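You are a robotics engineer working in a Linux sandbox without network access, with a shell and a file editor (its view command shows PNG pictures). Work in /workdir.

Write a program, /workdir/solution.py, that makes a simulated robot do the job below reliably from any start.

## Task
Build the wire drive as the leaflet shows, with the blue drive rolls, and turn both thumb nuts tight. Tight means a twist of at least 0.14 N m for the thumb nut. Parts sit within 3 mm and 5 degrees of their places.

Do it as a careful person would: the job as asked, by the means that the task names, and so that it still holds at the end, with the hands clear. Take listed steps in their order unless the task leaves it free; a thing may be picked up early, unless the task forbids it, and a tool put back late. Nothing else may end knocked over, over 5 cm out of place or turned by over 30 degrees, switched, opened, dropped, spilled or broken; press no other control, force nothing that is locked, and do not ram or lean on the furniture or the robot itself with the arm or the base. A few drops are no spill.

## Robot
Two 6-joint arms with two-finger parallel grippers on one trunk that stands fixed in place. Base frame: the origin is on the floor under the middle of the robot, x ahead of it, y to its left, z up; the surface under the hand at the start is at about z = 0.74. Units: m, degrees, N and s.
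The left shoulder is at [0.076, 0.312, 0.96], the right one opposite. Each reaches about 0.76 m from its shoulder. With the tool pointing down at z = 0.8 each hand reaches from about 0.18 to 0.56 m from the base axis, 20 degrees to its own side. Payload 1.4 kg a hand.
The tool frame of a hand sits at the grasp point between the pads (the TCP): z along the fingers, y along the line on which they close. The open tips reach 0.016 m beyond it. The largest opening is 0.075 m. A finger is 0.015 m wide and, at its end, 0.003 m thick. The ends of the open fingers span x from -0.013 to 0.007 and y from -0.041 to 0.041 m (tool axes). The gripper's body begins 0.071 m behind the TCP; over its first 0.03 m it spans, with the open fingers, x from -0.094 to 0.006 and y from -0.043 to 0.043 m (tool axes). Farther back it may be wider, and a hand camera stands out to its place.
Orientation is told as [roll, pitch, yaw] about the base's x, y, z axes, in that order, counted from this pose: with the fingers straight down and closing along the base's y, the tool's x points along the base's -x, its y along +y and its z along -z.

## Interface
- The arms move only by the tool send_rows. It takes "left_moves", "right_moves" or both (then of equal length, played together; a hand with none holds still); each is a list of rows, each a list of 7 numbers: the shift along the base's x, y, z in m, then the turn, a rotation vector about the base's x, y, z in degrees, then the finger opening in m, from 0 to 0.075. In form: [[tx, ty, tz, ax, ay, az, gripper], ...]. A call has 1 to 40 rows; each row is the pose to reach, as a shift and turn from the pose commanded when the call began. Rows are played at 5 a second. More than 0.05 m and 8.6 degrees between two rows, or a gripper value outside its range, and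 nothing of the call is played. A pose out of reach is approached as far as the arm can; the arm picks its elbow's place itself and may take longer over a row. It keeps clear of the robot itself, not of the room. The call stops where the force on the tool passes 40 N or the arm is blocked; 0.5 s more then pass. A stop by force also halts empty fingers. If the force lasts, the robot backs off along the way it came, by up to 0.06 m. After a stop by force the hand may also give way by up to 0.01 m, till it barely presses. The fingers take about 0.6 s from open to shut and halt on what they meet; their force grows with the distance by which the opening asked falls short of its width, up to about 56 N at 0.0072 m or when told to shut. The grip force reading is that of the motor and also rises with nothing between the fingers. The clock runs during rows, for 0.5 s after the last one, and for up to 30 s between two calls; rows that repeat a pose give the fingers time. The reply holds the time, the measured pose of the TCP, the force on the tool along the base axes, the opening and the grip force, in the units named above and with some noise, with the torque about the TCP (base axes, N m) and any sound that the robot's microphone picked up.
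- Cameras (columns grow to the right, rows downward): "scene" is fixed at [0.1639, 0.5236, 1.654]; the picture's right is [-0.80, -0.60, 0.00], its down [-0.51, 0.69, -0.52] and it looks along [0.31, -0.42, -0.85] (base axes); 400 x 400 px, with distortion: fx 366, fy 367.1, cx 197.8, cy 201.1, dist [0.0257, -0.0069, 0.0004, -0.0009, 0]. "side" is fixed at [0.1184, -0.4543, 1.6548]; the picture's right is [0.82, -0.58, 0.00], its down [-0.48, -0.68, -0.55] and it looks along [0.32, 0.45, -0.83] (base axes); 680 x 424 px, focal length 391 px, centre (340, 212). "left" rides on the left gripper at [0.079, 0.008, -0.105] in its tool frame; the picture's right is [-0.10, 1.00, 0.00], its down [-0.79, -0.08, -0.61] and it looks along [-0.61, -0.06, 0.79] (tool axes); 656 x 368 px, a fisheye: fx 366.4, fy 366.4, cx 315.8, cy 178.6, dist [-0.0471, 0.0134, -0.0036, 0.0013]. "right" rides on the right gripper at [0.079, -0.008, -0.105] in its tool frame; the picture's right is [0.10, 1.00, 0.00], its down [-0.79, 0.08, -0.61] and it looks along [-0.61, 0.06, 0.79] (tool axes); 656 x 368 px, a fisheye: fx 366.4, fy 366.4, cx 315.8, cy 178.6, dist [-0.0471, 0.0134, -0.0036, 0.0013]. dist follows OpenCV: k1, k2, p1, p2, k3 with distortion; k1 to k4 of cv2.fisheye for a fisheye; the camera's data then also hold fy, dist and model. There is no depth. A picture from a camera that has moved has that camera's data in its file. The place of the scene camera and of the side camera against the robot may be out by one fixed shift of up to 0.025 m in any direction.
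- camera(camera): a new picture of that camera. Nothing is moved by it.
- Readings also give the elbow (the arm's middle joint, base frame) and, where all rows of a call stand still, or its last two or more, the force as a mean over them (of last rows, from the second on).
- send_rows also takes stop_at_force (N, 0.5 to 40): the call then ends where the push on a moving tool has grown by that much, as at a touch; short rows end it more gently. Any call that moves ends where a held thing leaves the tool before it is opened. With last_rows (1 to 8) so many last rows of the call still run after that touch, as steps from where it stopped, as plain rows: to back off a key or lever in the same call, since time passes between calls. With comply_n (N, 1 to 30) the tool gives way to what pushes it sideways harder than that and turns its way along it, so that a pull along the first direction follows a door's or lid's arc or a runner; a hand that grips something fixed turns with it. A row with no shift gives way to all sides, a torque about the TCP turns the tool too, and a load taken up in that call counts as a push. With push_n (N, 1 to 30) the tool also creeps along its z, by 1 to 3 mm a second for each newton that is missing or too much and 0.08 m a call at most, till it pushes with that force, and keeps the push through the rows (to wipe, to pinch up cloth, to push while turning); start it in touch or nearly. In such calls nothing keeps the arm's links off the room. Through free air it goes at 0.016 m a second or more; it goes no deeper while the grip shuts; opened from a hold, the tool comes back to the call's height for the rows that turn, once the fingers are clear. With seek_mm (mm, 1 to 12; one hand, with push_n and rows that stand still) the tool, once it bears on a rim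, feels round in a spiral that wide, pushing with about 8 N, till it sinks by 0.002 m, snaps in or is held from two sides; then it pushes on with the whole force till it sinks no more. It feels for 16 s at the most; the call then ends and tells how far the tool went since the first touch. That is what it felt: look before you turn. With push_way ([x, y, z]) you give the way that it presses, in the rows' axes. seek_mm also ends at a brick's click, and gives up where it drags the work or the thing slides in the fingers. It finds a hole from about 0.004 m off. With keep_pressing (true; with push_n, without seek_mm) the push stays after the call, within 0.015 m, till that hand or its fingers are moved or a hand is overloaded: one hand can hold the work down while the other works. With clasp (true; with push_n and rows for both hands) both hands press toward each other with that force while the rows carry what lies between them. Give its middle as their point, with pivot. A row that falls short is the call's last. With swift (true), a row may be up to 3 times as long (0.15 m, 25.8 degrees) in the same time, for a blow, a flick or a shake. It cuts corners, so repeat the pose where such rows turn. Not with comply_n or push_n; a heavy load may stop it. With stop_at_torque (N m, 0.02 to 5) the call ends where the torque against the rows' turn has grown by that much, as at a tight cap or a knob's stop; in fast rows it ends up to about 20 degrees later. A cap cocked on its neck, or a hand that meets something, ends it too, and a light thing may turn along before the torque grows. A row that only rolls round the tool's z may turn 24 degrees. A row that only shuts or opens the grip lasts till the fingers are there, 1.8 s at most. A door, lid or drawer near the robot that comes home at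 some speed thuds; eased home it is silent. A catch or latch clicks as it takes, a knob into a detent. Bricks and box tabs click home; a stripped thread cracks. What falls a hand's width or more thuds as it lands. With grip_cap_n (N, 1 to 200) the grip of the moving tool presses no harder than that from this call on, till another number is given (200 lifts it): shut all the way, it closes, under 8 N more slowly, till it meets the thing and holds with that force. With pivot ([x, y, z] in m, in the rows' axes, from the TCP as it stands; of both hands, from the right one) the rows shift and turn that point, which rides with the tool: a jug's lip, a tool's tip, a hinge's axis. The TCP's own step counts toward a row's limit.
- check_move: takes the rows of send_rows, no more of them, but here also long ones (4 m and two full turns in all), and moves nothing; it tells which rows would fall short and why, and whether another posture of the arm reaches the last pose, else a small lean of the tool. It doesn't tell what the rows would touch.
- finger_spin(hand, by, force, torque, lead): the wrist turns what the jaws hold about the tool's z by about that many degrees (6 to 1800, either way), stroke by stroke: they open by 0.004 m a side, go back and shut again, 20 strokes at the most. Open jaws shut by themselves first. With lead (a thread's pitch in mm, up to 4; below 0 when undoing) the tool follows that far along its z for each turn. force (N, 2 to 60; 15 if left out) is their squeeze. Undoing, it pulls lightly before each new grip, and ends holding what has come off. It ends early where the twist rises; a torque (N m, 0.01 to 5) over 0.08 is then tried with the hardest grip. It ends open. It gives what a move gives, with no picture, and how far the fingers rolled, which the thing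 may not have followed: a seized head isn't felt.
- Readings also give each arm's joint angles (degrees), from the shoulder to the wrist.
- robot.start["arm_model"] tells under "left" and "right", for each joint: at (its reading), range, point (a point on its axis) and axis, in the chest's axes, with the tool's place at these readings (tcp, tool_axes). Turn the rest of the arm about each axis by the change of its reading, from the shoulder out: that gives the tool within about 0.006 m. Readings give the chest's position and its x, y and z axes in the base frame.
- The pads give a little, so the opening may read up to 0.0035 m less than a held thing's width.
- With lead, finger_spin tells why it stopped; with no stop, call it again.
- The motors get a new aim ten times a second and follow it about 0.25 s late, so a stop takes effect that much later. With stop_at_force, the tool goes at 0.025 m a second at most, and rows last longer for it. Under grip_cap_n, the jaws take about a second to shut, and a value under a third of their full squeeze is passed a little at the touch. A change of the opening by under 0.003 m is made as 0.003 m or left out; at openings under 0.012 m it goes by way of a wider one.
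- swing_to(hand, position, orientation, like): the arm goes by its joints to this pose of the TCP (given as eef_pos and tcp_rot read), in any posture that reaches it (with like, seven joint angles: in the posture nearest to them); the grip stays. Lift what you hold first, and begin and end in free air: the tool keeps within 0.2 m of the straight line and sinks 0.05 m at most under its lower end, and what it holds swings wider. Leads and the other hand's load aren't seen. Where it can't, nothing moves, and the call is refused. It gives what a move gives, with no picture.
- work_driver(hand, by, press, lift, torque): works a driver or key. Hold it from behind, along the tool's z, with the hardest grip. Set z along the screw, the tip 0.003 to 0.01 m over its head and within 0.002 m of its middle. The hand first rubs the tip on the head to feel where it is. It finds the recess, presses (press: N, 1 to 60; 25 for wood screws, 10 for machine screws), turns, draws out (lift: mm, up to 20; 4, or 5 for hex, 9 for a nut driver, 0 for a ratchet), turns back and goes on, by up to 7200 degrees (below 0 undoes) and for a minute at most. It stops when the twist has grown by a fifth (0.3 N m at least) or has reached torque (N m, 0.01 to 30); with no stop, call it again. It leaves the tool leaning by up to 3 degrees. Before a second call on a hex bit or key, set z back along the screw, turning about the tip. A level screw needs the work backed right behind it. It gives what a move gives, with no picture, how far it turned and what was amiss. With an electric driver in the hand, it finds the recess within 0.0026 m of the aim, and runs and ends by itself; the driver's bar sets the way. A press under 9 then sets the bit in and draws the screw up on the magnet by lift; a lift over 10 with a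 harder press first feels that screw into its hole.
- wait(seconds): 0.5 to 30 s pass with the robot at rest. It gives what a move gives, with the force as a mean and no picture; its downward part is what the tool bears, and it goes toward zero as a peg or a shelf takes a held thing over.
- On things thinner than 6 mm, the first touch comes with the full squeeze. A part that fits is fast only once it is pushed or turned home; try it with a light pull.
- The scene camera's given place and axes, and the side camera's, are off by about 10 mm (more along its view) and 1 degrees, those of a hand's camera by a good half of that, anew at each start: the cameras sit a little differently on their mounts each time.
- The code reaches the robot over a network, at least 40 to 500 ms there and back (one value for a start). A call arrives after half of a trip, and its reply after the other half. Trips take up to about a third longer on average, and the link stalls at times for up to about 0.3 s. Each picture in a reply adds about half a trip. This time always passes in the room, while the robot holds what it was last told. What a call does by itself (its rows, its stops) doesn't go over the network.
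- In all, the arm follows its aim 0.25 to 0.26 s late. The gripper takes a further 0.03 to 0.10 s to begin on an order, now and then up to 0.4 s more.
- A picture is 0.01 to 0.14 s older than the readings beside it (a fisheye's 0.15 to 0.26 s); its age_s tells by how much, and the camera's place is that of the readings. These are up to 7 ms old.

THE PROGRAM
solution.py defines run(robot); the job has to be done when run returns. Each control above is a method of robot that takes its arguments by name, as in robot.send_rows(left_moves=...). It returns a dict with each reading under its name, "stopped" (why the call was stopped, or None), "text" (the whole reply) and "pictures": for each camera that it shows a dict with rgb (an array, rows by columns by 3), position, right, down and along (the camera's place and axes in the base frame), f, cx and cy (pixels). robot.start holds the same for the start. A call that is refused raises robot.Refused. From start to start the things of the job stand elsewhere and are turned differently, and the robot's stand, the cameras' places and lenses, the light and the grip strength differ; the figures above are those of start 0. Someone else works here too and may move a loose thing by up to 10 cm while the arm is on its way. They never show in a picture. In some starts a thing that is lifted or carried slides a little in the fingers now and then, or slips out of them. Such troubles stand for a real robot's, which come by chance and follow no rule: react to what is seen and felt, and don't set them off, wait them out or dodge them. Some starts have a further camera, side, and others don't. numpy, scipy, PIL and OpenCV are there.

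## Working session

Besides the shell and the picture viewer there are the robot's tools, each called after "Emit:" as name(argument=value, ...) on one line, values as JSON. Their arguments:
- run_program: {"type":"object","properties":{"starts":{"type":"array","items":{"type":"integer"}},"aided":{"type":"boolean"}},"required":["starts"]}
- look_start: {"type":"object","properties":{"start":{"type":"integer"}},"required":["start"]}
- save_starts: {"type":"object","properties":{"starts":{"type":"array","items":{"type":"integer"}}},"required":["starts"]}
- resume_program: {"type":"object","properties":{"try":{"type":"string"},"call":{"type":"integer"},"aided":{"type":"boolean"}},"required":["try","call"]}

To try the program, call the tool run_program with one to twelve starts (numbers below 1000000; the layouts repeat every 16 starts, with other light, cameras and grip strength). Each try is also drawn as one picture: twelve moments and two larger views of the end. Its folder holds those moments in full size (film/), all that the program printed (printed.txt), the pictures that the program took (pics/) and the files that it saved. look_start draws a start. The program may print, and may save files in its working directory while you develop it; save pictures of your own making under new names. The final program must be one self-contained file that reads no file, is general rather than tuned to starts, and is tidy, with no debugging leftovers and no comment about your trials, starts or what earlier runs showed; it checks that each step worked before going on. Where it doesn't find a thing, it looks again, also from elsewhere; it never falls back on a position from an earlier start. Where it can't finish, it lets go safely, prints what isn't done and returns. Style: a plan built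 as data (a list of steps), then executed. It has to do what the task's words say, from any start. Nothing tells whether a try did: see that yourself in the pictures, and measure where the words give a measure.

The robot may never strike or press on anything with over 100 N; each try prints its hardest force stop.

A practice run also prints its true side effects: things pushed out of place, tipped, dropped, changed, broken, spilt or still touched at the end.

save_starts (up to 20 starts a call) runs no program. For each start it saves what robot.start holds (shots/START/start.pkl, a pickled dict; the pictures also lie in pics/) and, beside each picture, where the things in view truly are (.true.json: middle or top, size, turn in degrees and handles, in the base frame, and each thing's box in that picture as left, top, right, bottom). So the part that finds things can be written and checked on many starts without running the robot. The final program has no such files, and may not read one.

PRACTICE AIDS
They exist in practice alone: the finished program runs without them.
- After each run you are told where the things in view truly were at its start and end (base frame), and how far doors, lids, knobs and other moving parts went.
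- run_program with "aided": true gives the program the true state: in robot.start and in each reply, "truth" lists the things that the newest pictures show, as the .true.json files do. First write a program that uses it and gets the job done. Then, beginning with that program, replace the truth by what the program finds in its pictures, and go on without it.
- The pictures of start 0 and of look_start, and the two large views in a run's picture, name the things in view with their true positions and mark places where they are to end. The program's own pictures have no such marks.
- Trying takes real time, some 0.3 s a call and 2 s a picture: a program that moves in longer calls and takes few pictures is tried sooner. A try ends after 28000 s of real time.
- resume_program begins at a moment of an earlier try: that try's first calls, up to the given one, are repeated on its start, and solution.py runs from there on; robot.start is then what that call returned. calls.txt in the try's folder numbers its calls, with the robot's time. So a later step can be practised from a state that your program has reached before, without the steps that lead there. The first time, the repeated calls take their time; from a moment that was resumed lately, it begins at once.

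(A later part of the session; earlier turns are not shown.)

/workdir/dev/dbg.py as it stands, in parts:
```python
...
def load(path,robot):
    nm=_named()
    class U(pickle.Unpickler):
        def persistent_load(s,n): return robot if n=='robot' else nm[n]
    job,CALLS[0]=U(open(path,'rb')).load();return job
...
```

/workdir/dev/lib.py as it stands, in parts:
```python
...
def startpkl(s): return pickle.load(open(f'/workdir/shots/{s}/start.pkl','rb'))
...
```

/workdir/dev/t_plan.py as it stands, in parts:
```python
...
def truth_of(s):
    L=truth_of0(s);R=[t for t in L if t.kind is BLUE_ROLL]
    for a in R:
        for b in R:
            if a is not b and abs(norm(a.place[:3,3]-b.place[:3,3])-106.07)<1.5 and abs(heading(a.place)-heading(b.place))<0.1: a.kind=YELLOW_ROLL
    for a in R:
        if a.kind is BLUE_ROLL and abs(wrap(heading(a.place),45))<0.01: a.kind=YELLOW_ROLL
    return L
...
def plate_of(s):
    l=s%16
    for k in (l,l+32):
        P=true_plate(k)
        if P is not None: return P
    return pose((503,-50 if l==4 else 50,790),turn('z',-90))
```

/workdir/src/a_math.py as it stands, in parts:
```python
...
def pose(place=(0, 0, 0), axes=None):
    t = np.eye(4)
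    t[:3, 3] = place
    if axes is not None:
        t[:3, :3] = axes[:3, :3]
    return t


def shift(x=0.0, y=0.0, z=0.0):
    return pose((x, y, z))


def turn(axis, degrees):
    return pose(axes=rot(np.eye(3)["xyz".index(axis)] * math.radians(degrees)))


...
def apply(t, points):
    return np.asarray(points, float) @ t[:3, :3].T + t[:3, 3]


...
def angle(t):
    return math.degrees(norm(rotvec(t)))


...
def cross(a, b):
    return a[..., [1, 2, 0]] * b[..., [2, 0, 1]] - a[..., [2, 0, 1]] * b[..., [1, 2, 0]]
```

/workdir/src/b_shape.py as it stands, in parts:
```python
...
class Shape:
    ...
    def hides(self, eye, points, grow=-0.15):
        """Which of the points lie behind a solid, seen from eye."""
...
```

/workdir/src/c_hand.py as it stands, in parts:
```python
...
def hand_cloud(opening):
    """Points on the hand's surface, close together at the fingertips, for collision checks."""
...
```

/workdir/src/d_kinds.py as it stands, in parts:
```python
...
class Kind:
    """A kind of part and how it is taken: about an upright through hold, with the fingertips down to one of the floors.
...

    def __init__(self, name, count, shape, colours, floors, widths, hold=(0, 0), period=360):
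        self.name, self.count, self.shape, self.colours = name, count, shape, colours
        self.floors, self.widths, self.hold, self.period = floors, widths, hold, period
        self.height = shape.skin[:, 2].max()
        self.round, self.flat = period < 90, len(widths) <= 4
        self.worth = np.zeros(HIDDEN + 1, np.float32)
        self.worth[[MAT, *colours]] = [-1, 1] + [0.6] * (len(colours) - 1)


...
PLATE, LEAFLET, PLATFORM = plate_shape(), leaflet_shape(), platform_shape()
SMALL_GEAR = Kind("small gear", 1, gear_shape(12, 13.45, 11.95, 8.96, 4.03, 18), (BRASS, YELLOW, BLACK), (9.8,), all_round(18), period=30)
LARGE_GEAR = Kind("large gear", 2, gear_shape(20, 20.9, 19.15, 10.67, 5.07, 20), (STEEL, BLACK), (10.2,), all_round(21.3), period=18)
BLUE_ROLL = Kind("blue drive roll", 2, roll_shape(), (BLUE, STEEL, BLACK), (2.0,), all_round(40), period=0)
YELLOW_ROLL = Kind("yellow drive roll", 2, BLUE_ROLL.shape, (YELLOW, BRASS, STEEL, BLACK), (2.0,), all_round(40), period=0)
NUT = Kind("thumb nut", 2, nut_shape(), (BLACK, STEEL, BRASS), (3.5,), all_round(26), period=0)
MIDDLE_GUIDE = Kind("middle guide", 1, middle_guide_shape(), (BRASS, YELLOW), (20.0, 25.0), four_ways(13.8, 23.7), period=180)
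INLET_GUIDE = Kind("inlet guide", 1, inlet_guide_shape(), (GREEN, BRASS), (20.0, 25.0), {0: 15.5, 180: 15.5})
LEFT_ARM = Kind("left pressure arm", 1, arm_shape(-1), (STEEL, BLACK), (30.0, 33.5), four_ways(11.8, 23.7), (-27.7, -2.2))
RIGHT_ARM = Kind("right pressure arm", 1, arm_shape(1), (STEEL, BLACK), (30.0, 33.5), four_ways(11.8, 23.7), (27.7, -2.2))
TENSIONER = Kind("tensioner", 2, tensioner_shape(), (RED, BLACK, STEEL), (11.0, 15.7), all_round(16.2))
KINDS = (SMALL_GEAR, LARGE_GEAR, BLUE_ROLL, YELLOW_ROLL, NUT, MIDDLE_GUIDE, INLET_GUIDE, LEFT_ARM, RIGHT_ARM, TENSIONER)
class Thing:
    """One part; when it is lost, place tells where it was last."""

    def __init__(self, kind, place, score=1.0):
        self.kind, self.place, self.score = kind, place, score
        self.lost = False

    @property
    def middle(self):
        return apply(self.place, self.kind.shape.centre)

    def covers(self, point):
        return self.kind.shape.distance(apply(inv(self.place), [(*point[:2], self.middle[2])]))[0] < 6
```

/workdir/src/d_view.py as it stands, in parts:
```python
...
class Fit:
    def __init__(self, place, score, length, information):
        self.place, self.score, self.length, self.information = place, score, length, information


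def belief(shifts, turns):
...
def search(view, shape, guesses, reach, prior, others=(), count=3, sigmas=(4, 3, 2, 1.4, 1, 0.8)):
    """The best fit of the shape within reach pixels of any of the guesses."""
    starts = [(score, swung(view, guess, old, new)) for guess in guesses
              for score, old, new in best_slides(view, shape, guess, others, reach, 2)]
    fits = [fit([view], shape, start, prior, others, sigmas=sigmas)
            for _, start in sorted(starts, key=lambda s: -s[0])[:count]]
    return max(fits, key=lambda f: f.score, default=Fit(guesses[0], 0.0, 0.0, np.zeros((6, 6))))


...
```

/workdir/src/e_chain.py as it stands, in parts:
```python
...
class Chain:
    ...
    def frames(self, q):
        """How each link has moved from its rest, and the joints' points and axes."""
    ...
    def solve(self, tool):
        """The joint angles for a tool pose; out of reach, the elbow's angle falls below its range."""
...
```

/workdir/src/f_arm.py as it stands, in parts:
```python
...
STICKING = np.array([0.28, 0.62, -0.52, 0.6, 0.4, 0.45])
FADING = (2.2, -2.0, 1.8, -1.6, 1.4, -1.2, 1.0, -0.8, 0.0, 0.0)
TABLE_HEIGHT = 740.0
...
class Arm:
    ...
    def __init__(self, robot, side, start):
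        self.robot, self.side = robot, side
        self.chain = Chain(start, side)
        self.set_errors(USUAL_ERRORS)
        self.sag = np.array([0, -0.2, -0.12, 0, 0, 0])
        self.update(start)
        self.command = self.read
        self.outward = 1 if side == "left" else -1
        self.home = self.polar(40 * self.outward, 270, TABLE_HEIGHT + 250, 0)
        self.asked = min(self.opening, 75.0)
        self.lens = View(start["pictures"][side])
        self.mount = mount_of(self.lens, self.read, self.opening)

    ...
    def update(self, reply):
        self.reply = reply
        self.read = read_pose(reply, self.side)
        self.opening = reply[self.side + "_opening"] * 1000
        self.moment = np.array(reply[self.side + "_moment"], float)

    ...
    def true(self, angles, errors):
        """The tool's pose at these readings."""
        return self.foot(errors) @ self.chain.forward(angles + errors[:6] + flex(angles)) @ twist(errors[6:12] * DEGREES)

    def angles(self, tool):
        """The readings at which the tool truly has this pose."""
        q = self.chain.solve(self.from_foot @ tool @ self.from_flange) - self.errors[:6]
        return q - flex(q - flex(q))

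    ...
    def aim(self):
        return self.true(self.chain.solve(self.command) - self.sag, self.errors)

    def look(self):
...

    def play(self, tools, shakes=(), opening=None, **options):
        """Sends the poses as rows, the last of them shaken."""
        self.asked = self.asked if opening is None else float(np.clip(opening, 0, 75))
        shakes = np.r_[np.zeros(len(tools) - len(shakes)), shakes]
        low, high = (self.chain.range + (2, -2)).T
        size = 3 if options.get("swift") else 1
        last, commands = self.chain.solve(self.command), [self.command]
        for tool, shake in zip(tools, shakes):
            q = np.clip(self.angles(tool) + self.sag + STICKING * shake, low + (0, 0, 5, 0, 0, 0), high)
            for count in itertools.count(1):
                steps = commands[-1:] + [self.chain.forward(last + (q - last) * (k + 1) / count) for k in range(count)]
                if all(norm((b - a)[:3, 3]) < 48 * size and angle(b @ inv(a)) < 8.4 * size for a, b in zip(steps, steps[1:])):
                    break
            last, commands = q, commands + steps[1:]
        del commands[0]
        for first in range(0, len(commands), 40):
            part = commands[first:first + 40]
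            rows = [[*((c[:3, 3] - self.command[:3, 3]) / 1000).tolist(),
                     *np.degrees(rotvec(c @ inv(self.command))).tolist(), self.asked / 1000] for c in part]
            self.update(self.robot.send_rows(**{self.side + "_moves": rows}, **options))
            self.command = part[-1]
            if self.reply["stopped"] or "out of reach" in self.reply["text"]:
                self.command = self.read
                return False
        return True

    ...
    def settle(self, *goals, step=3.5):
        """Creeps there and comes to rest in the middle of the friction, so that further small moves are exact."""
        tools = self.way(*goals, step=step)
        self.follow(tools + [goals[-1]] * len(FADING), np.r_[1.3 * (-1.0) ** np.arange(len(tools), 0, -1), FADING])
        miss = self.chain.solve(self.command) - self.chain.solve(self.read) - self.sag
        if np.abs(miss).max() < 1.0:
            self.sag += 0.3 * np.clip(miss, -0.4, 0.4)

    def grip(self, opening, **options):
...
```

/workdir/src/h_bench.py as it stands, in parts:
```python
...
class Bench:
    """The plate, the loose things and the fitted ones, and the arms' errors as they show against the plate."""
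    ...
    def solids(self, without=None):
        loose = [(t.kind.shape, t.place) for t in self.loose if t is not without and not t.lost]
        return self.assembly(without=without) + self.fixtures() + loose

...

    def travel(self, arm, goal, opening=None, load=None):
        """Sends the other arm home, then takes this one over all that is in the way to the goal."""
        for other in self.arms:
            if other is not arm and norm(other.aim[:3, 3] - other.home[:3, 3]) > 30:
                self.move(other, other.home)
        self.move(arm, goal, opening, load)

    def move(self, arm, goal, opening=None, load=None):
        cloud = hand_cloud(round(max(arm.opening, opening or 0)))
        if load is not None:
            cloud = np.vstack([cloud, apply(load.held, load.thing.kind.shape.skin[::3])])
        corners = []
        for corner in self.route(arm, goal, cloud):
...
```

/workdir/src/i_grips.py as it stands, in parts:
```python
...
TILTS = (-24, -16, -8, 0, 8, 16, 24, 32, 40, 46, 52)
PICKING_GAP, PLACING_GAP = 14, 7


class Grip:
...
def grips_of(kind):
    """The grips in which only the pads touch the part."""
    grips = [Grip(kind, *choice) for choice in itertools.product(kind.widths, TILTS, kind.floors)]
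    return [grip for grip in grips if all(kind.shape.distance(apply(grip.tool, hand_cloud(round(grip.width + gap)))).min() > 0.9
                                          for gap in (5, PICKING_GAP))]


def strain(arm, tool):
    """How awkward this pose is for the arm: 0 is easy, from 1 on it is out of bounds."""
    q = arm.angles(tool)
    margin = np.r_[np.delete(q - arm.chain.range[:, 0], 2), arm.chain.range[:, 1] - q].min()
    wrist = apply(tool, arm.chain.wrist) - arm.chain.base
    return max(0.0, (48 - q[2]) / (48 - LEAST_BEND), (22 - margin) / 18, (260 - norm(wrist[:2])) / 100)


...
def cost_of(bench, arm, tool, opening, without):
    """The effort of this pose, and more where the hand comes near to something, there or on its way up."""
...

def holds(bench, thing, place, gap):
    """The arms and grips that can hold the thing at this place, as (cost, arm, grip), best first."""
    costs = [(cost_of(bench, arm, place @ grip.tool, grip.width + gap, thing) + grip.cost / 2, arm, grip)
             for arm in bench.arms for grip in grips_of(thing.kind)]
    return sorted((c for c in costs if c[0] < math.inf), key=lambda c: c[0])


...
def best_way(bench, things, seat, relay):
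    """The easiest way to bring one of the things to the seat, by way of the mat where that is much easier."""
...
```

View /workdir/v/a.png

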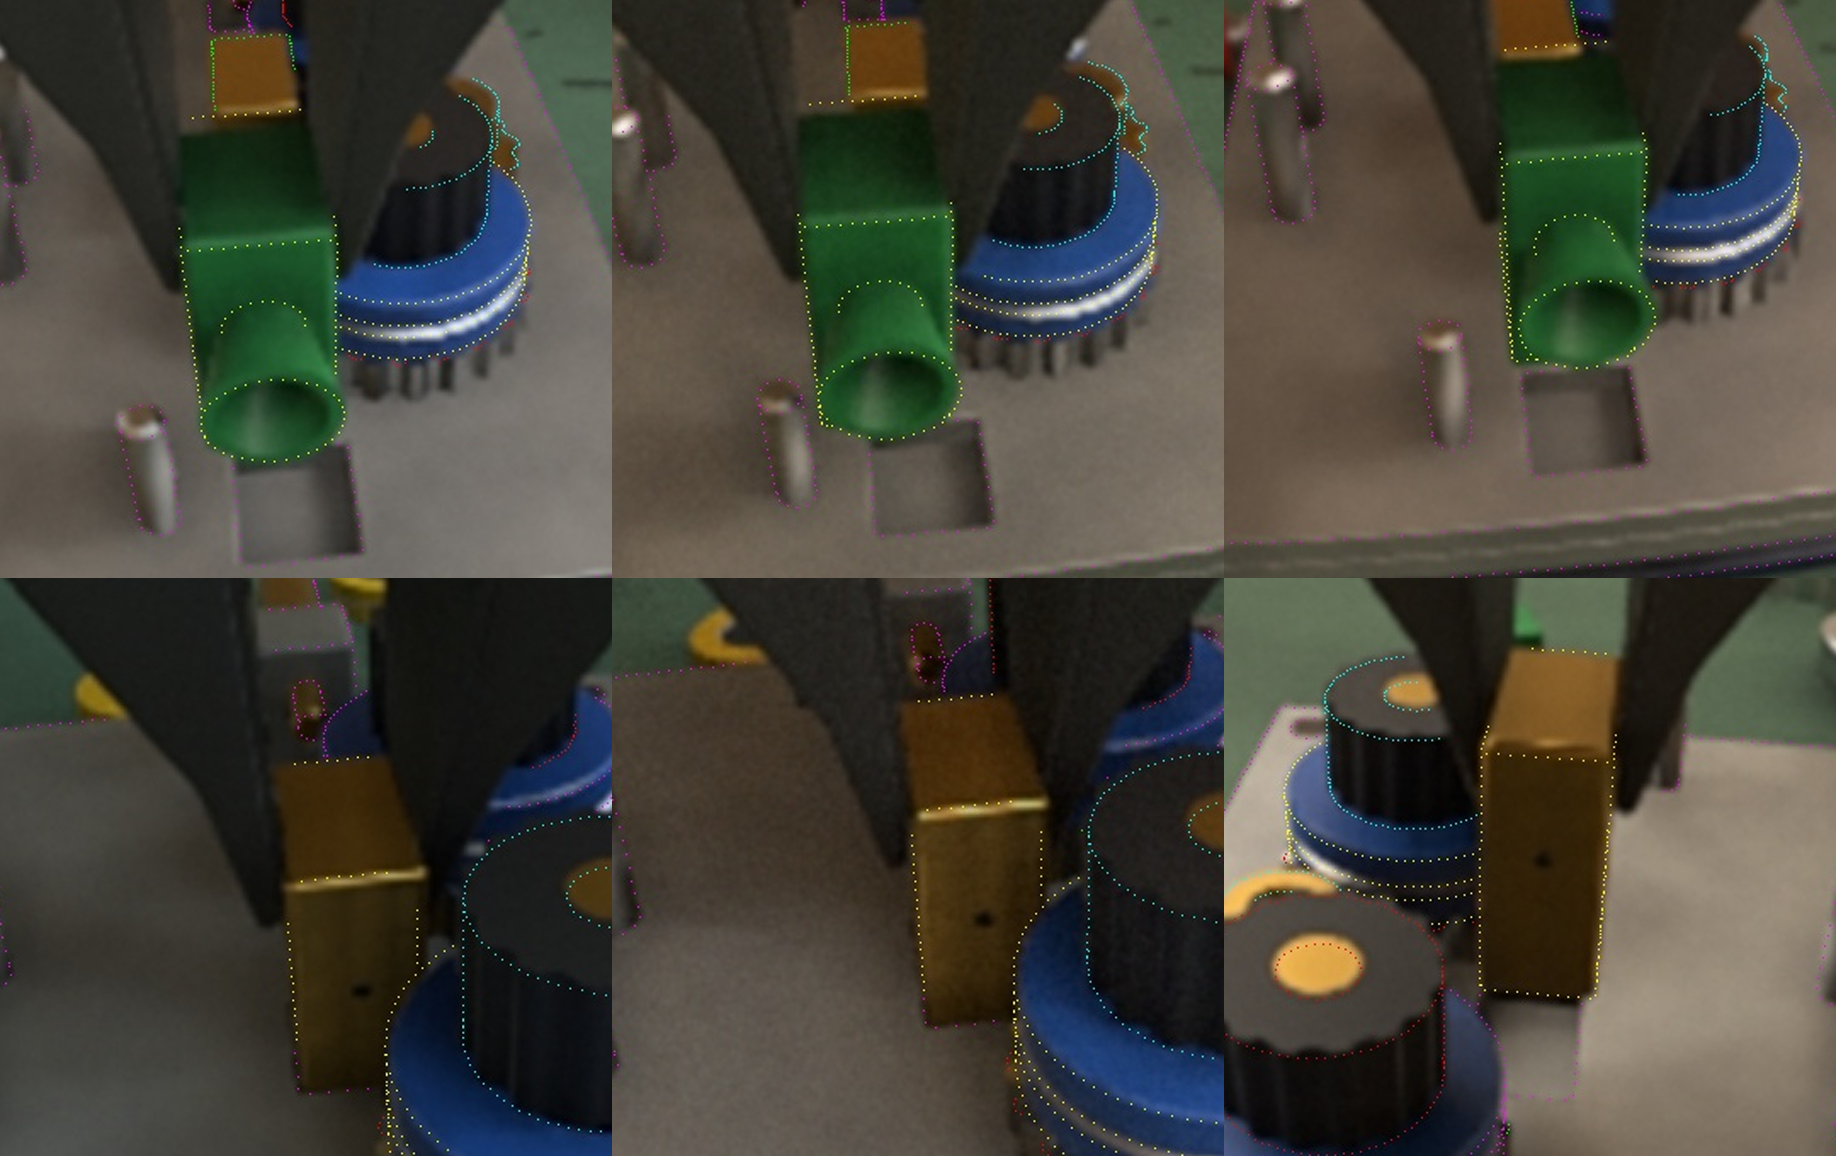

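```bash
cd /workdir; python3 - <<'EOF'
import re
def sub(f,a,b,n=1):
    s=open(f).read();assert s.count(a)>=1,(f,a);assert n==0 or s.count(a)==n,(f,a,s.count(a));open(f,'w').write(s.replace(a,b))
f='src/f_arm.py'
sub(f,'''FADING = (''','''STIFFNESS = np.array([1400.0, 1400, 1500, 140, 140, 140])  # N mm per degree
FADING = (''')
sub(f,'''        self.update(start)
        self.command = self.read
''','''        self.update(start)
        self.command, self.lead, self.load = self.read, np.zeros(6), None
''')
sub(f,'''        return self.true(self.chain.solve(self.command) - self.sag, self.errors)
''','''        return self.true(self.chain.solve(self.command) - self.lead, self.errors)
''')
sub(f,'''    def play(self, tools, shakes=(), opening=None, **options):
        """Sends the poses as rows, the last of them shaken."""
''','''    def lead_for(self, angles, press):
        """How far the joints' aims must lead to bear the load's weight, and to press its foot down with this force."""
        if self.load is None:
            return self.sag.copy()
        moved, points, axes = self.chain.frames(angles)
        place, kind = moved @ self.chain.tool @ self.load.held, self.load.kind
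        middle, foot = (cross(axes, point - points)[:, 2] for point in apply(place, (kind.shape.centre, (0, 0, 0))))
        return self.sag + (middle * kind.weight - foot * press) / STIFFNESS

    def play(self, tools, shakes=(), opening=None, presses=0.0, **options):
        """Sends the poses as rows, the last of them shaken."""
''')
sub(f,'''        for tool, shake in zip(tools, shakes):
            q = np.clip(self.angles(tool) + self.sag + STICKING * shake, low + (0, 0, 5, 0, 0, 0), high)
''','''        for tool, shake, press in zip(tools, shakes, np.broadcast_to(presses, len(tools))):
            q = self.angles(tool)
            self.lead = self.lead_for(q, press)
            q = np.clip(q + self.lead + STICKING * shake, low + (0, 0, 5, 0, 0, 0), high)
''')
sub(f,'''                self.command = self.read
                return False
''','''                self.command, self.lead = self.read, np.zeros(6)
                return False
''')
sub(f,'''        miss = self.chain.solve(self.command) - self.chain.solve(self.read) - self.sag
        if np.abs(miss).max() < 1.0:
            self.sag += 0.3 * np.clip(miss, -0.4, 0.4)
''','''        miss = self.chain.solve(self.command) - self.chain.solve(self.read) - self.lead
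        LOG("settled", self.side, miss, self.sag, self.chain.solve(self.read)[2])
        if np.abs(miss).max() < 1.0:
            self.sag += 0.35 * np.clip(miss, -0.5, 0.5)
''')
f='src/d_kinds.py'
sub(f,'def __init__(self, name, count, shape, colours, floors, widths, hold=(0, 0), period=360):\n        self.name, self.count, self.shape, self.colours = name, count, shape, colours',
      'def __init__(self, name, count, weight, shape, colours, floors, widths, hold=(0, 0), period=360):\n        self.name, self.count, self.weight, self.shape, self.colours = name, count, weight, shape, colours')
for n,c,w in (("small gear",1,0.4),("large gear",2,0.9),("blue drive roll",2,0.75),("yellow drive roll",2,0.75),("thumb nut",2,0.25),("middle guide",1,0.9),("inlet guide",1,0.3),("left pressure arm",1,1.75),("right pressure arm",1,1.75),("tensioner",2,0.8)):
    sub(f,'Kind("%s", %d, '%(n,c),'Kind("%s", %d, %s, '%(n,c,w))
EOF
cat dev/t_plan.py; python3 - <<'EOF'
import pickle,numpy as np
np.set_printoptions(precision=2,suppress=True,linewidth=200)
for s in (49,54,55):
    for n,side,q,m,jz in pickle.load(open(f'/workdir/runs/031_start{s}/w.pkl','rb'))[:16]: print(s,n[:8].ljust(8),side[0],q.round(),m)
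EOF
```

```text
from lib import *
class R: pass
NAMES={'small gear':SMALL_GEAR,'large gear':LARGE_GEAR,'thumb nut':NUT,'middle wire guide':MIDDLE_GUIDE,'inlet guide':INLET_GUIDE,'left-hand pressure arm':LEFT_ARM,'right-hand pressure arm':RIGHT_ARM,'tensioner':TENSIONER,'drive roll':BLUE_ROLL}
def truth_things(lst):
    out={}
    for t in lst:
        if t['name'] not in NAMES: continue
        k=NAMES[t['name']];s=k.shape.skin;c=(s.min(0)+s.max(0))/2
        if k is TENSIONER: c=np.array([0,29.2,12])
        T=pose(np.array(t['centre'])*1000,turn('z',t['yaw']))@shift(-c[0],-c[1],0);T[2,3]=t['foot_top_z'][0]*1000
        out[(t['name'],tuple(t['centre']))]=Thing(k,T)
    return list(out.values())
def truth_of(s):
    L=truth_of0(s);R=[t for t in L if t.kind is BLUE_ROLL]
    for a in R:
        for b in R:
            if a is not b and abs(norm(a.place[:3,3]-b.place[:3,3])-106.07)<1.5 and abs(heading(a.place)-heading(b.place))<0.1: a.kind=YELLOW_ROLL
    for a in R:
        if a.kind is BLUE_ROLL and abs(wrap(heading(a.place),45))<0.01: a.kind=YELLOW_ROLL
    return L
def truth_of0(s):
    return truth_things(sum((json.load(open(f))['things'] for f in glob.glob(f'/workdir/shots/{s}/pics/*.true.json')),[]))
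SEATS=[(SMALL_GEAR,shift(*SMALL_PIN,0))]+[(k,shift(*p,z)) for k,z in ((LARGE_GEAR,0),(BLUE_ROLL,8.3),(NUT,20.3)) for p in STUDS]+[(MIDDLE_GUIDE,shift(0,0,-6.5)),(INLET_GUIDE,shift(*INLET_POCKET,-6.5)),(LEFT_ARM,shift(*ARM_PINS[0],0)),(RIGHT_ARM,shift(*ARM_PINS[1],0))]+[(TENSIONER,shift(*p,0)) for p in SIDE_PINS]
if __name__=='__main__':
    P=pickle.load(open('dev/plates.pkl','rb'))
    for s in map(int,sys.argv[1:]):
        d=startpkl(s);B=Bench([Arm(None,n,d) for n in ('left','right')]);B.plate=upright(P[s]);B.plate[2,3]=790;B.loose=truth_of(s)
        print('---',s,B.plate[:3,3],heading(B.plate))
        for k,seat in SEATS:
            t0=time.time();best=None
            for th in B.loose:
                if th.kind is k:
                    w=B.carries(th,B.plate@seat)
                    if w and (best is None or w[0][0]<best[0][0]): best=(w[0],th,len(w))
            if best:
                (c,a,g,wd,goal),th,n=best;print(k.name,th.place[:2,3],a.side,round(c,2),n,'tilt',round(180-lean(g)),wd,a.angles(th.place@g).round(),a.angles(goal@g).round(),round(time.time()-t0,1));B.loose.remove(th)
            else: print(k.name,'NONE',[t.place[:2,3] for t in B.loose if t.kind is k])
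            B.fitted.append(Thing(k,seat))
def true_plate(s):
    Y=[t for t in truth_of(s) if t.kind is YELLOW_ROLL]
    if len(Y)<2: return None
    for a,b in (Y,Y[::-1]):
        P=a.place@shift(-265,40,0)
        if norm(apply(P,(190,35,0))[:2]-b.place[:2,3])<2: P[2,3]=a.place[2,3]+50;return P
def plate_of(s):
    l=s%16
    for k in (l,l+32):
        P=true_plate(k)
        if P is not None: return P
    return pose((503,-50 if l==4 else 50,790),turn('z',-90))
49 left pre l [-11.  53.  60.  51.  91.   9.] [-0.04 -1.26 -0.14 -0.14 -0.12 -0.04]
49 left pre l [-12.  52.  60.  51.  91.   9.] [-0.   -1.01 -0.27 -0.18 -0.2   0.09]
49 left pre l [-20.  27.  91.  61.  89.   1.] [ 0.04 -0.51 -0.56  0.77 -0.1   0.02]
49 left pre l [-21.  27.  91.  61.  89.   1.] [ 0.1  -0.48 -0.6   0.78 -0.1   0.18]
49 left pre l [-20.  36.  75.  52.  88.   1.] [-0.   -0.33 -0.56 -0.09 -0.02  0.23]
49 left pre l [-20.  37.  75.  52.  89.   1.] [-0.02 -0.52 -0.6   0.05 -0.15  0.12]
49 left pre l [-20.  50.  57.  41.  88.   1.] [-0.08 -0.94 -0.7  -0.59 -0.04 -0.06]
49 left pre l [-20.  50.  57.  42.  88.   1.] [-0.04 -1.04 -0.33 -0.87  0.08 -0.03]
49 -        l [-12.  51.  60.  51.  91.   9.] [ 0.01 -0.32 -0.16  0.3  -0.09  0.08]
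49 -        l [-11.  51.  60.  51.  91.   9.] [-0.08 -0.27 -0.41  0.19 -0.1  -0.11]
49 -        l [-20.  27.  90.  62.  88.   1.] [-0.15 -0.37  0.05  0.06 -0.04 -0.06]
49 -        l [-20.  27.  90.  62.  88.   1.] [ 0.06 -0.15 -0.29  0.27 -0.04  0.04]
49 -        l [-20.  36.  75.  52.  88.   1.] [ 0.    0.05 -0.14  0.03 -0.    0.15]
49 -        l [-20.  36.  75.  52.  88.   1.] [ 0.02  0.01 -0.14  0.08  0.2   0.16]
49 -        l [-20.  49.  57.  41.  88.   1.] [ 0.04 -0.02 -0.03 -0.37 -0.06 -0.1 ]
49 -        l [-20.  49.  57.  40.  88.   1.] [ 0.04 -0.09 -0.04  0.11  0.05  0.08]
54 left pre l [-11.  65.  39.  45.  82. -15.] [ 0.08 -0.68 -0.67 -0.78 -0.21  0.21]
54 left pre l [-12.  65.  39.  45.  82. -15.] [ 0.15 -0.93 -0.63 -0.72 -0.02  0.12]
54 left pre l [-19.  28.  89.  62.  91.   0.] [-0.08 -0.75 -0.02  0.6  -0.15  0.07]
54 left pre l [-19.  28.  89.  62.  91.   0.] [ 0.03 -0.68 -0.39  0.89 -0.15  0.18]
54 left pre l [-20.  38.  74.  52.  91.  -0.] [ 0.11 -0.8  -0.52  0.07  0.08  0.28]
54 left pre l [-19.  38.  73.  53.  91.   0.] [-0.06 -0.96 -0.16 -0.33  0.    0.02]
54 left pre l [-20.  51.  55.  43.  91.   0.] [-0.   -0.76 -0.22 -1.15 -0.08  0.07]
54 left pre l [-20.  51.  55.  43.  91.  -0.] [ 0.02 -1.02 -0.27 -1.13 -0.08  0.08]
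54 -        l [-11.  65.  37.  45.  82. -15.] [-0.01 -0.48  0.74 -0.43 -0.08  0.05]
54 -        l [-11.  65.  38.  44.  82. -15.] [ 0.12 -0.94 -0.09  0.06  0.12  0.04]
54 -        l [-19.  27.  89.  63.  91.   0.] [-0.02 -0.26 -0.05 -0.07 -0.15  0.14]
54 -        l [-19.  27.  89.  63.  91.   0.] [ 0.02 -0.26  0.06  0.03 -0.05  0.28]
54 -        l [-20.  37.  73.  52.  91.   0.] [ 0.09 -0.09  0.01  0.13  0.08 -0.03]
54 -        l [-19.  37.  73.  53.  91.   0.] [-0.07 -0.32  0.2  -0.14  0.02  0.1 ]
54 -        l [-20.  50.  55.  42.  91.   0.] [-0.04 -0.1  -0.56  0.22  0.04 -0.05]
54 -        l [-20.  50.  55.  42.  91.  -0.] [ 0.06 -0.13 -0.35  0.25  0.2   0.2 ]
55 left pre l [-12.  70.  31.  52.  87.  -9.] [-0.04 -1.51  1.16 -1.61 -0.26  0.12]
55 left pre l [-12.  69.  33.  51.  87.  -9.] [-0.03 -0.96 -0.48 -0.85 -0.16  0.07]
55 left pre l [-19.  29.  88.  66.  92.  -0.] [-0.07 -0.64 -0.11  0.54 -0.1  -0.12]
55 left pre l [-19.  29.  88.  66.  92.  -0.] [ 0.01 -0.62 -0.3   0.71 -0.1  -0.15]
55 left pre l [-20.  39.  72.  56.  92.  -1.] [-0.01 -0.52 -0.53  0.08 -0.03  0.17]
55 left pre l [-19.  39.  72.  57.  92.  -0.] [-0.12 -0.58 -0.72 -0.08 -0.1  -0.13]
55 left pre l [-20.  53.  51.  48.  93.  -1.] [-0.11 -0.73 -0.06 -1.16 -0.22 -0.08]
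55 left pre l [-20.  53.  51.  48.  93.  -1.] [-0.05 -0.84  0.12 -1.12 -0.19  0.15]
55 -        l [-12.  68.  33.  50.  87.  -9.] [ 0.03  0.18 -1.25  0.61 -0.1   0.23]
55 -        l [-12.  69.  31.  51.  87.  -9.] [-0.02 -0.64  1.28 -0.42 -0.01 -0.05]
55 -        l [-19.  29.  87.  67.  92.  -0.] [-0.08 -0.4   0.29 -0.3  -0.21 -0.04]
55 -        l [-19.  29.  87.  67.  92.  -0.] [-0.08 -0.42  0.45 -0.23 -0.   -0.14]
55 -        l [-19.  39.  71.  57.  92.  -0.] [-0.07 -0.11  0.23 -0.19 -0.06  0.02]
55 -        l [-19.  39.  71.  57.  92.  -0.] [-0.11 -0.29  0.13 -0.22 -0.17 -0.03]
55 -        l [-20.  52.  51.  47.  92.  -1.] [ 0.   -0.41  0.45 -0.17 -0.04  0.18]
55 -        l [-20.  52.  52.  46.  92.  -1.] [-0.05 -0.1  -0.37  0.31 -0.02 -0.13]
```

```bash
cd /workdir; python3 - <<'EOF'
def sub(f,a,b,n=1):
    s=open(f).read();assert s.count(a)>=1,(f,a);assert n==0 or s.count(a)==n,(f,a,s.count(a));open(f,'w').write(s.replace(a,b))
f='src/d_view.py'
sub(f,'''        self.place, self.score, self.length, self.information = place, score, length, information
''','''        self.place, self.score, self.length, self.information = place, score, length, information
        self.gain = (score - 0.2) * length
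''')
sub(f,"return max(fits, key=lambda f: f.score, default","return max(fits, key=lambda f: f.gain, default")
f='src/h_bench.py'
sub(f,'''    def travel(self, arm, goal, opening=None, load=None):''','''    def travel(self, arm, goal, opening=None):''')
sub(f,'''        self.move(arm, goal, opening, load)

    def move(self, arm, goal, opening=None, load=None):
        cloud = hand_cloud(round(max(arm.opening, opening or 0)))
        if load is not None:
            cloud = np.vstack([cloud, apply(load.held, load.thing.kind.shape.skin[::3])])
''','''        self.move(arm, goal, opening)

    def move(self, arm, goal, opening=None):
        cloud, load = hand_cloud(round(max(arm.opening, opening or 0))), arm.load
        if load is not None:
            cloud = np.vstack([cloud, apply(load.held, load.kind.shape.skin[::3])])
''')
f='src/i_grips.py'
sub(f,'''def holds(bench, thing, place, gap):
    """The arms and grips that can hold the thing at this place, as (cost, arm, grip), best first."""
    costs = [(cost_of(bench, arm, place @ grip.tool, grip.width + gap, thing) + grip.cost / 2, arm, grip)
             for arm in bench.arms for grip in grips_of(thing.kind)]
    return sorted((c for c in costs if c[0] < math.inf), key=lambda c: c[0])
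''','''def blindness(bench, thing, place, eye):
    """The share of the thing that other things would hide from this eye."""
    points = apply(place, thing.kind.shape.skin[::9])
    hidden = np.zeros(len(points), bool)
    for shape, where in bench.solids(thing):
        hidden |= shape.hides(apply(inv(where), eye), apply(inv(where), points))
    return hidden.mean()


def holds(bench, thing, place, gap):
    """The arms and grips that can hold the thing at this place, as (cost, arm, grip), best first.

    On the plate the elbow has to be well bent, also while a nut is turned: a stretched arm follows badly.
    """
    options = []
    for arm, grip in itertools.product(bench.arms, grips_of(thing.kind)):
        tool = place @ grip.tool
        cost = cost_of(bench, arm, tool, grip.width + gap, thing) + grip.cost / 2
        if cost < math.inf:
            cost += 4 * blindness(bench, thing, place, (tool @ arm.mount)[:3, 3]) ** 2
            cost += sum(1.5 for other, tried in thing.failures if other is arm and angle(tool @ inv(tried)) < 25)
            if gap == PLACING_GAP:
                tools = [place @ turn("z", a) @ grip.tool for a in ((-START_TURN, START_TURN) if thing.kind is NUT else (0,))]
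                cost += max(max(0, 54 - arm.angles(t)[2]) ** 2 / 60 + 20 * (strain(arm, t) >= 1) for t in tools)
            options.append((cost, arm, grip))
    return sorted(options, key=lambda option: option[0])
''')
sub(f,"PICKING_GAP, PLACING_GAP = 14, 7\n","PICKING_GAP, PLACING_GAP = 14, 7\nSTART_TURN = 25\n")
f='src/d_kinds.py'
sub(f,'''    """One part; when it is lost, place tells where it was last."""''','''    """One part; when it is lost, place tells where it was last. failures lists the arms and poses that didn't get it."""''')
sub(f,"        self.lost = False\n","        self.lost, self.failures = False, []\n")
EOF
cat > dev/t_way.py <<'EOF'
from t_plan import *
def leaflet_of(s):
    for k in (s%16,s%16+32):
        for f in glob.glob(f'/workdir/shots/{k}/pics/*.true.json'):
            for t in json.load(open(f))['things']:
                if t['name']=='leaflet':
                    T=pose(np.array(t['centre'])*1000,turn('z',t['yaw']))@shift(0,-96+7,0);T[2,3]=740;return T
def things_of(s):
    out={}
    for k in (s%16,s%16+32):
        for t in truth_of(k): out.setdefault(tuple(t.place[:2,3].round()),t)
    P=plate_of(s)
    for t in out.values():
        if t.kind in(BLUE_ROLL,YELLOW_ROLL): t.kind=YELLOW_ROLL if min(norm(apply(P,(x,y,-50))-t.place[:3,3]) for x,y in ((265,-40),(190,35)))<3 else BLUE_ROLL
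    return list(out.values())
def bench_of(s):
    d=startpkl(s);B=Bench([Arm(None,n,d) for n in ('left','right')]);B.plate=plate_of(s);B.loose=things_of(s);B.leaflet=leaflet_of(s)
    B.bare=apply(B.plate,[(x,y,TABLE) for x in range(-280,281,40) for y in range(-160,161,40)]);return B
if __name__=='__main__':
  for s in map(int,sys.argv[1:]):
    B=bench_of(s);t0=time.time();out=[]
    for st in PLAN:
        if st.action=='tighten': continue
        k=st.kind;o=''
        for relay in (True,False):
            w=best_way(B,[t for t in B.loose if t.kind is k],B.plate@st.seat@turn('z',st.swing),relay)
            if w is None: o+='NONE';break
            o+='%s%d:%.0f>%.0f(%.1f) '%(w.arm.side[0],w.grip.tilt,w.arm.angles(w.thing.place@w.grip.tool)[2],w.arm.angles(w.end@w.grip.tool)[2],w.cost)
            if w.final: B.loose.remove(w.thing);break
            w.thing.place=w.end
        B.fitted[st.label]=Thing(k,st.seat);out.append(''.join(x[0] for x in st.label.split()).upper()+' '+o)
    print(s,'%.0fs'%(time.time()-t0),'| '.join(out))
EOF
(python3 dev/t_way.py 0 1 2 3 4 5 6 7 > v/w0.txt &  python3 dev/t_way.py 8 9 10 11 12 13 14 15 > v/w1.txt; wait); cat v/w0.txt v/w1.txt
```

```text
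0 23s SG l16:95>74(0.2) | LLG l16:126>74(0.3) | RLG l16:126>61(0.5) | LBR l16:76>74(1.9) | RBR r24:89>61(2.6) | LTN l24:58>88(1.6) | RTN r24:130>66(1.5) | MG l24:93>61(3.2) | IG l-8:91>74(5.0) | LPA l24:47>63(1.1) | RPA l32:67>52(1.8) | LT r32:66>133(4.1) l24:84>80(4.0) | RT r24:33>57(3.6) 
1 23s SG l16:120>74(0.2) | LLG l16:139>74(0.3) | RLG l32:85>91(1.8) | LBR r32:105>65(3.1) | RBR r40:52>75(5.0) | LTN r32:126>65(2.1) | RTN r24:108>66(1.5) | MG l24:78>61(3.0) | IG l16:85>66(3.8) | LPA l24:80>63(0.7) | RPA l32:71>52(1.7) | LT r24:55>120(4.1) l24:88>80(4.2) | RT r24:55>57(2.7) 
2 25s SG l16:105>74(0.2) | LLG l16:117>74(0.3) | RLG l16:130>61(0.5) | LBR r32:121>65(3.1) | RBR r24:70>61(2.6) | LTN r32:133>65(2.1) | RTN r24:46>66(1.9) | MG l24:70>61(3.1) | IG l-8:85>74(5.0) | LPA l24:79>63(0.7) | RPA l32:46>52(2.1) | LT r32:60>70(4.6) l24:130>80(4.3) | RT r40:62>134(3.1) r24:119>57(2.5) 
3 30s SG l16:83>74(0.2) | LLG l16:112>74(0.3) | RLG l16:125>61(0.5) | LBR l24:50>86(2.6) | RBR r24:91>61(2.5) | LTN r32:141>65(2.1) | RTN r24:87>66(1.5) | MG l24:108>61(2.8) | IG l8:77>59(4.5) | LPA l32:32>78(2.5) | RPA l40:38>68(3.7) | LT r24:58>124(4.0) l24:82>80(4.1) | RT r46:44>130(5.1) r24:113>57(2.7) 
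4 25s SG l24:113>63(0.6) | LLG r16:88>61(0.4) | RLG l32:133>65(1.4) | LBR r16:119>61(1.9) | RBR r16:72>73(2.0) | LTN r16:134>59(1.2) | RTN r24:50>88(1.7) | MG r24:63>60(4.0) | IG l24:68>54(4.1) | LPA l32:90>52(1.6) | RPA l24:47>90(1.4) r24:113>63(0.8) | LT r32:76>60(6.2) | RT r46:41>125(3.5) r24:98>80(2.2) 
5 30s SG l16:129>73(0.2) | LLG l16:97>74(0.3) | RLG l16:89>61(0.5) | LBR r32:116>65(3.1) | RBR r24:86>61(2.5) | LTN r32:142>64(2.1) | RTN r32:49>81(2.3) | MG l24:71>61(3.4) | IG l32:79>76(4.3) | LPA l24:54>63(0.9) | RPA l32:72>52(1.7) | LT r32:54>128(4.6) l24:82>80(4.4) | RT r32:52>120(3.9) r24:114>56(2.7) 
6 30s SG l16:65>74(0.4) | LLG l16:131>74(0.3) | RLG l16:114>61(0.4) | LBR l16:83>74(1.9) | RBR r24:83>61(2.5) | LTN l24:45>88(1.8) | RTN r24:96>66(1.5) | MG l24:80>61(3.3) | IG l16:80>66(3.4) | LPA l32:43>78(1.7) | RPA l46:43>58(5.1) | LT r24:62>110(4.2) l24:72>80(4.1) | RT r8:39>86(3.1) r24:106>57(2.6) 
7 25s SG l16:123>74(0.2) | LLG l16:127>74(0.3) | RLG l16:103>61(0.4) | LBR l16:52>74(2.2) | RBR r24:93>61(2.5) | LTN r32:106>65(2.1) | RTN r24:147>66(1.5) | MG l24:63>61(3.6) | IG l16:109>67(3.8) | LPA l32:51>78(1.5) | RPA l40:46>67(6.4) | LT r32:63>130(4.4) l24:85>80(4.3) | RT r32:29>72(5.1) 
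8 20s SG r8:88>118(0.0) | LLG r8:99>110(0.2) | RLG r24:59>139(0.7) | LBR r8:109>110(1.6) | RBR r-8:150>106(3.7) | LTN r0:136>98(1.2) | RTN r-8:145>102(2.4) | MG r8:75>112(3.8) | IG r16:83>106(2.6) | LPA r40:37>121(3.1) | RPA r24:46>115(1.3) | LT r0:91>82(3.4) | RT r16:131>127(3.6) 
9 29s SG l16:122>74(0.2) | LLG l16:120>74(0.3) | RLG l16:108>61(0.5) | LBR r32:116>65(3.1) | RBR r24:128>61(2.6) | LTN r32:148>65(2.1) | RTN r40:48>94(3.2) | MG l16:57>100(3.1) l24:111>61(2.7) | IG l-8:95>74(5.0) | LPA l24:61>63(0.9) | RPA l32:45>52(2.2) | LT r16:84>113(4.0) l24:82>80(4.2) | RT r16:51>87(2.2) r24:99>57(2.4) 
10 30s SG l16:96>74(0.2) | LLG l16:126>74(0.3) | RLG l16:91>61(0.5) | LBR r32:109>65(3.2) | RBR r24:107>61(2.6) | LTN l24:61>88(1.6) | RTN r24:93>66(1.5) | MG l16:84>107(2.8) l24:114>61(2.8) | IG l16:113>66(3.5) | LPA l40:56>91(2.8) | RPA l40:50>68(3.2) | LT r24:55>122(4.4) l24:78>80(4.5) | RT r46:32>97(9.5) r24:72>57(2.8) 
11 35s SG l16:70>74(0.3) | LLG l16:110>74(0.3) | RLG l16:119>61(0.5) | LBR l16:81>74(2.0) | RBR r24:86>61(2.6) | LTN r32:134>64(2.1) | RTN r24:96>66(1.5) | MG l24:60>118(3.2) l24:121>61(2.8) | IG l16:117>66(3.4) | LPA l24:73>63(0.9) | RPA l32:66>52(1.8) | LT r24:61>119(4.2) l24:84>80(4.3) | RT r40:58>116(3.3) r24:98>57(2.5) 
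12 23s SG l16:42>74(2.2) | LLG l16:122>74(0.3) | RLG l16:107>61(0.5) | LBR l16:69>74(2.1) | RBR r24:91>61(2.5) | LTN r32:108>65(2.1) | RTN r24:64>66(1.6) | MG l16:78>51(4.7) | IG l-8:70>74(5.0) | LPA l40:37>91(3.5) | RPA l32:70>52(1.8) | LT l24:38>80(5.4) | RT r24:58>57(2.7) 
13 29s SG l16:120>74(0.2) | LLG l16:93>74(0.3) | RLG l16:124>61(0.5) | LBR l16:66>74(2.0) | RBR r24:88>61(2.6) | LTN r32:62>64(2.3) | RTN r24:146>66(1.5) | MG l24:111>61(3.0) | IG l16:91>66(3.8) | LPA l24:56>63(1.0) | RPA l32:67>52(1.8) | LT r24:59>118(4.4) l24:96>80(4.0) | RT r46:39>148(4.1) r24:125>57(2.6) 
14 25s SG l16:118>74(0.2) | LLG l16:132>74(0.3) | RLG l24:92>76(1.4) | LBR l24:46>86(2.7) | RBR r24:91>61(2.5) | LTN r32:106>65(2.1) | RTN r24:116>66(1.5) | MG l24:39>61(4.0) | IG l-8:72>74(5.0) | LPA l24:76>63(0.7) | RPA l32:35>52(2.7) | LT r24:66>118(3.9) l24:93>80(4.1) | RT r24:42>57(3.0) 
15 23s SG l16:88>74(0.2) | LLG l16:97>74(0.3) | RLG l16:120>59(0.5) | LBR l16:85>74(1.9) | RBR r24:84>61(2.6) | LTN r32:128>65(2.1) | RTN r32:39>81(2.7) | MG l24:100>61(3.4) | IG l24:82>71(4.2) | LPA l24:59>63(0.9) | RPA l32:73>52(1.7) | LT r32:64>127(4.2) l24:92>80(4.0) | RT r32:47>72(3.9) 
```

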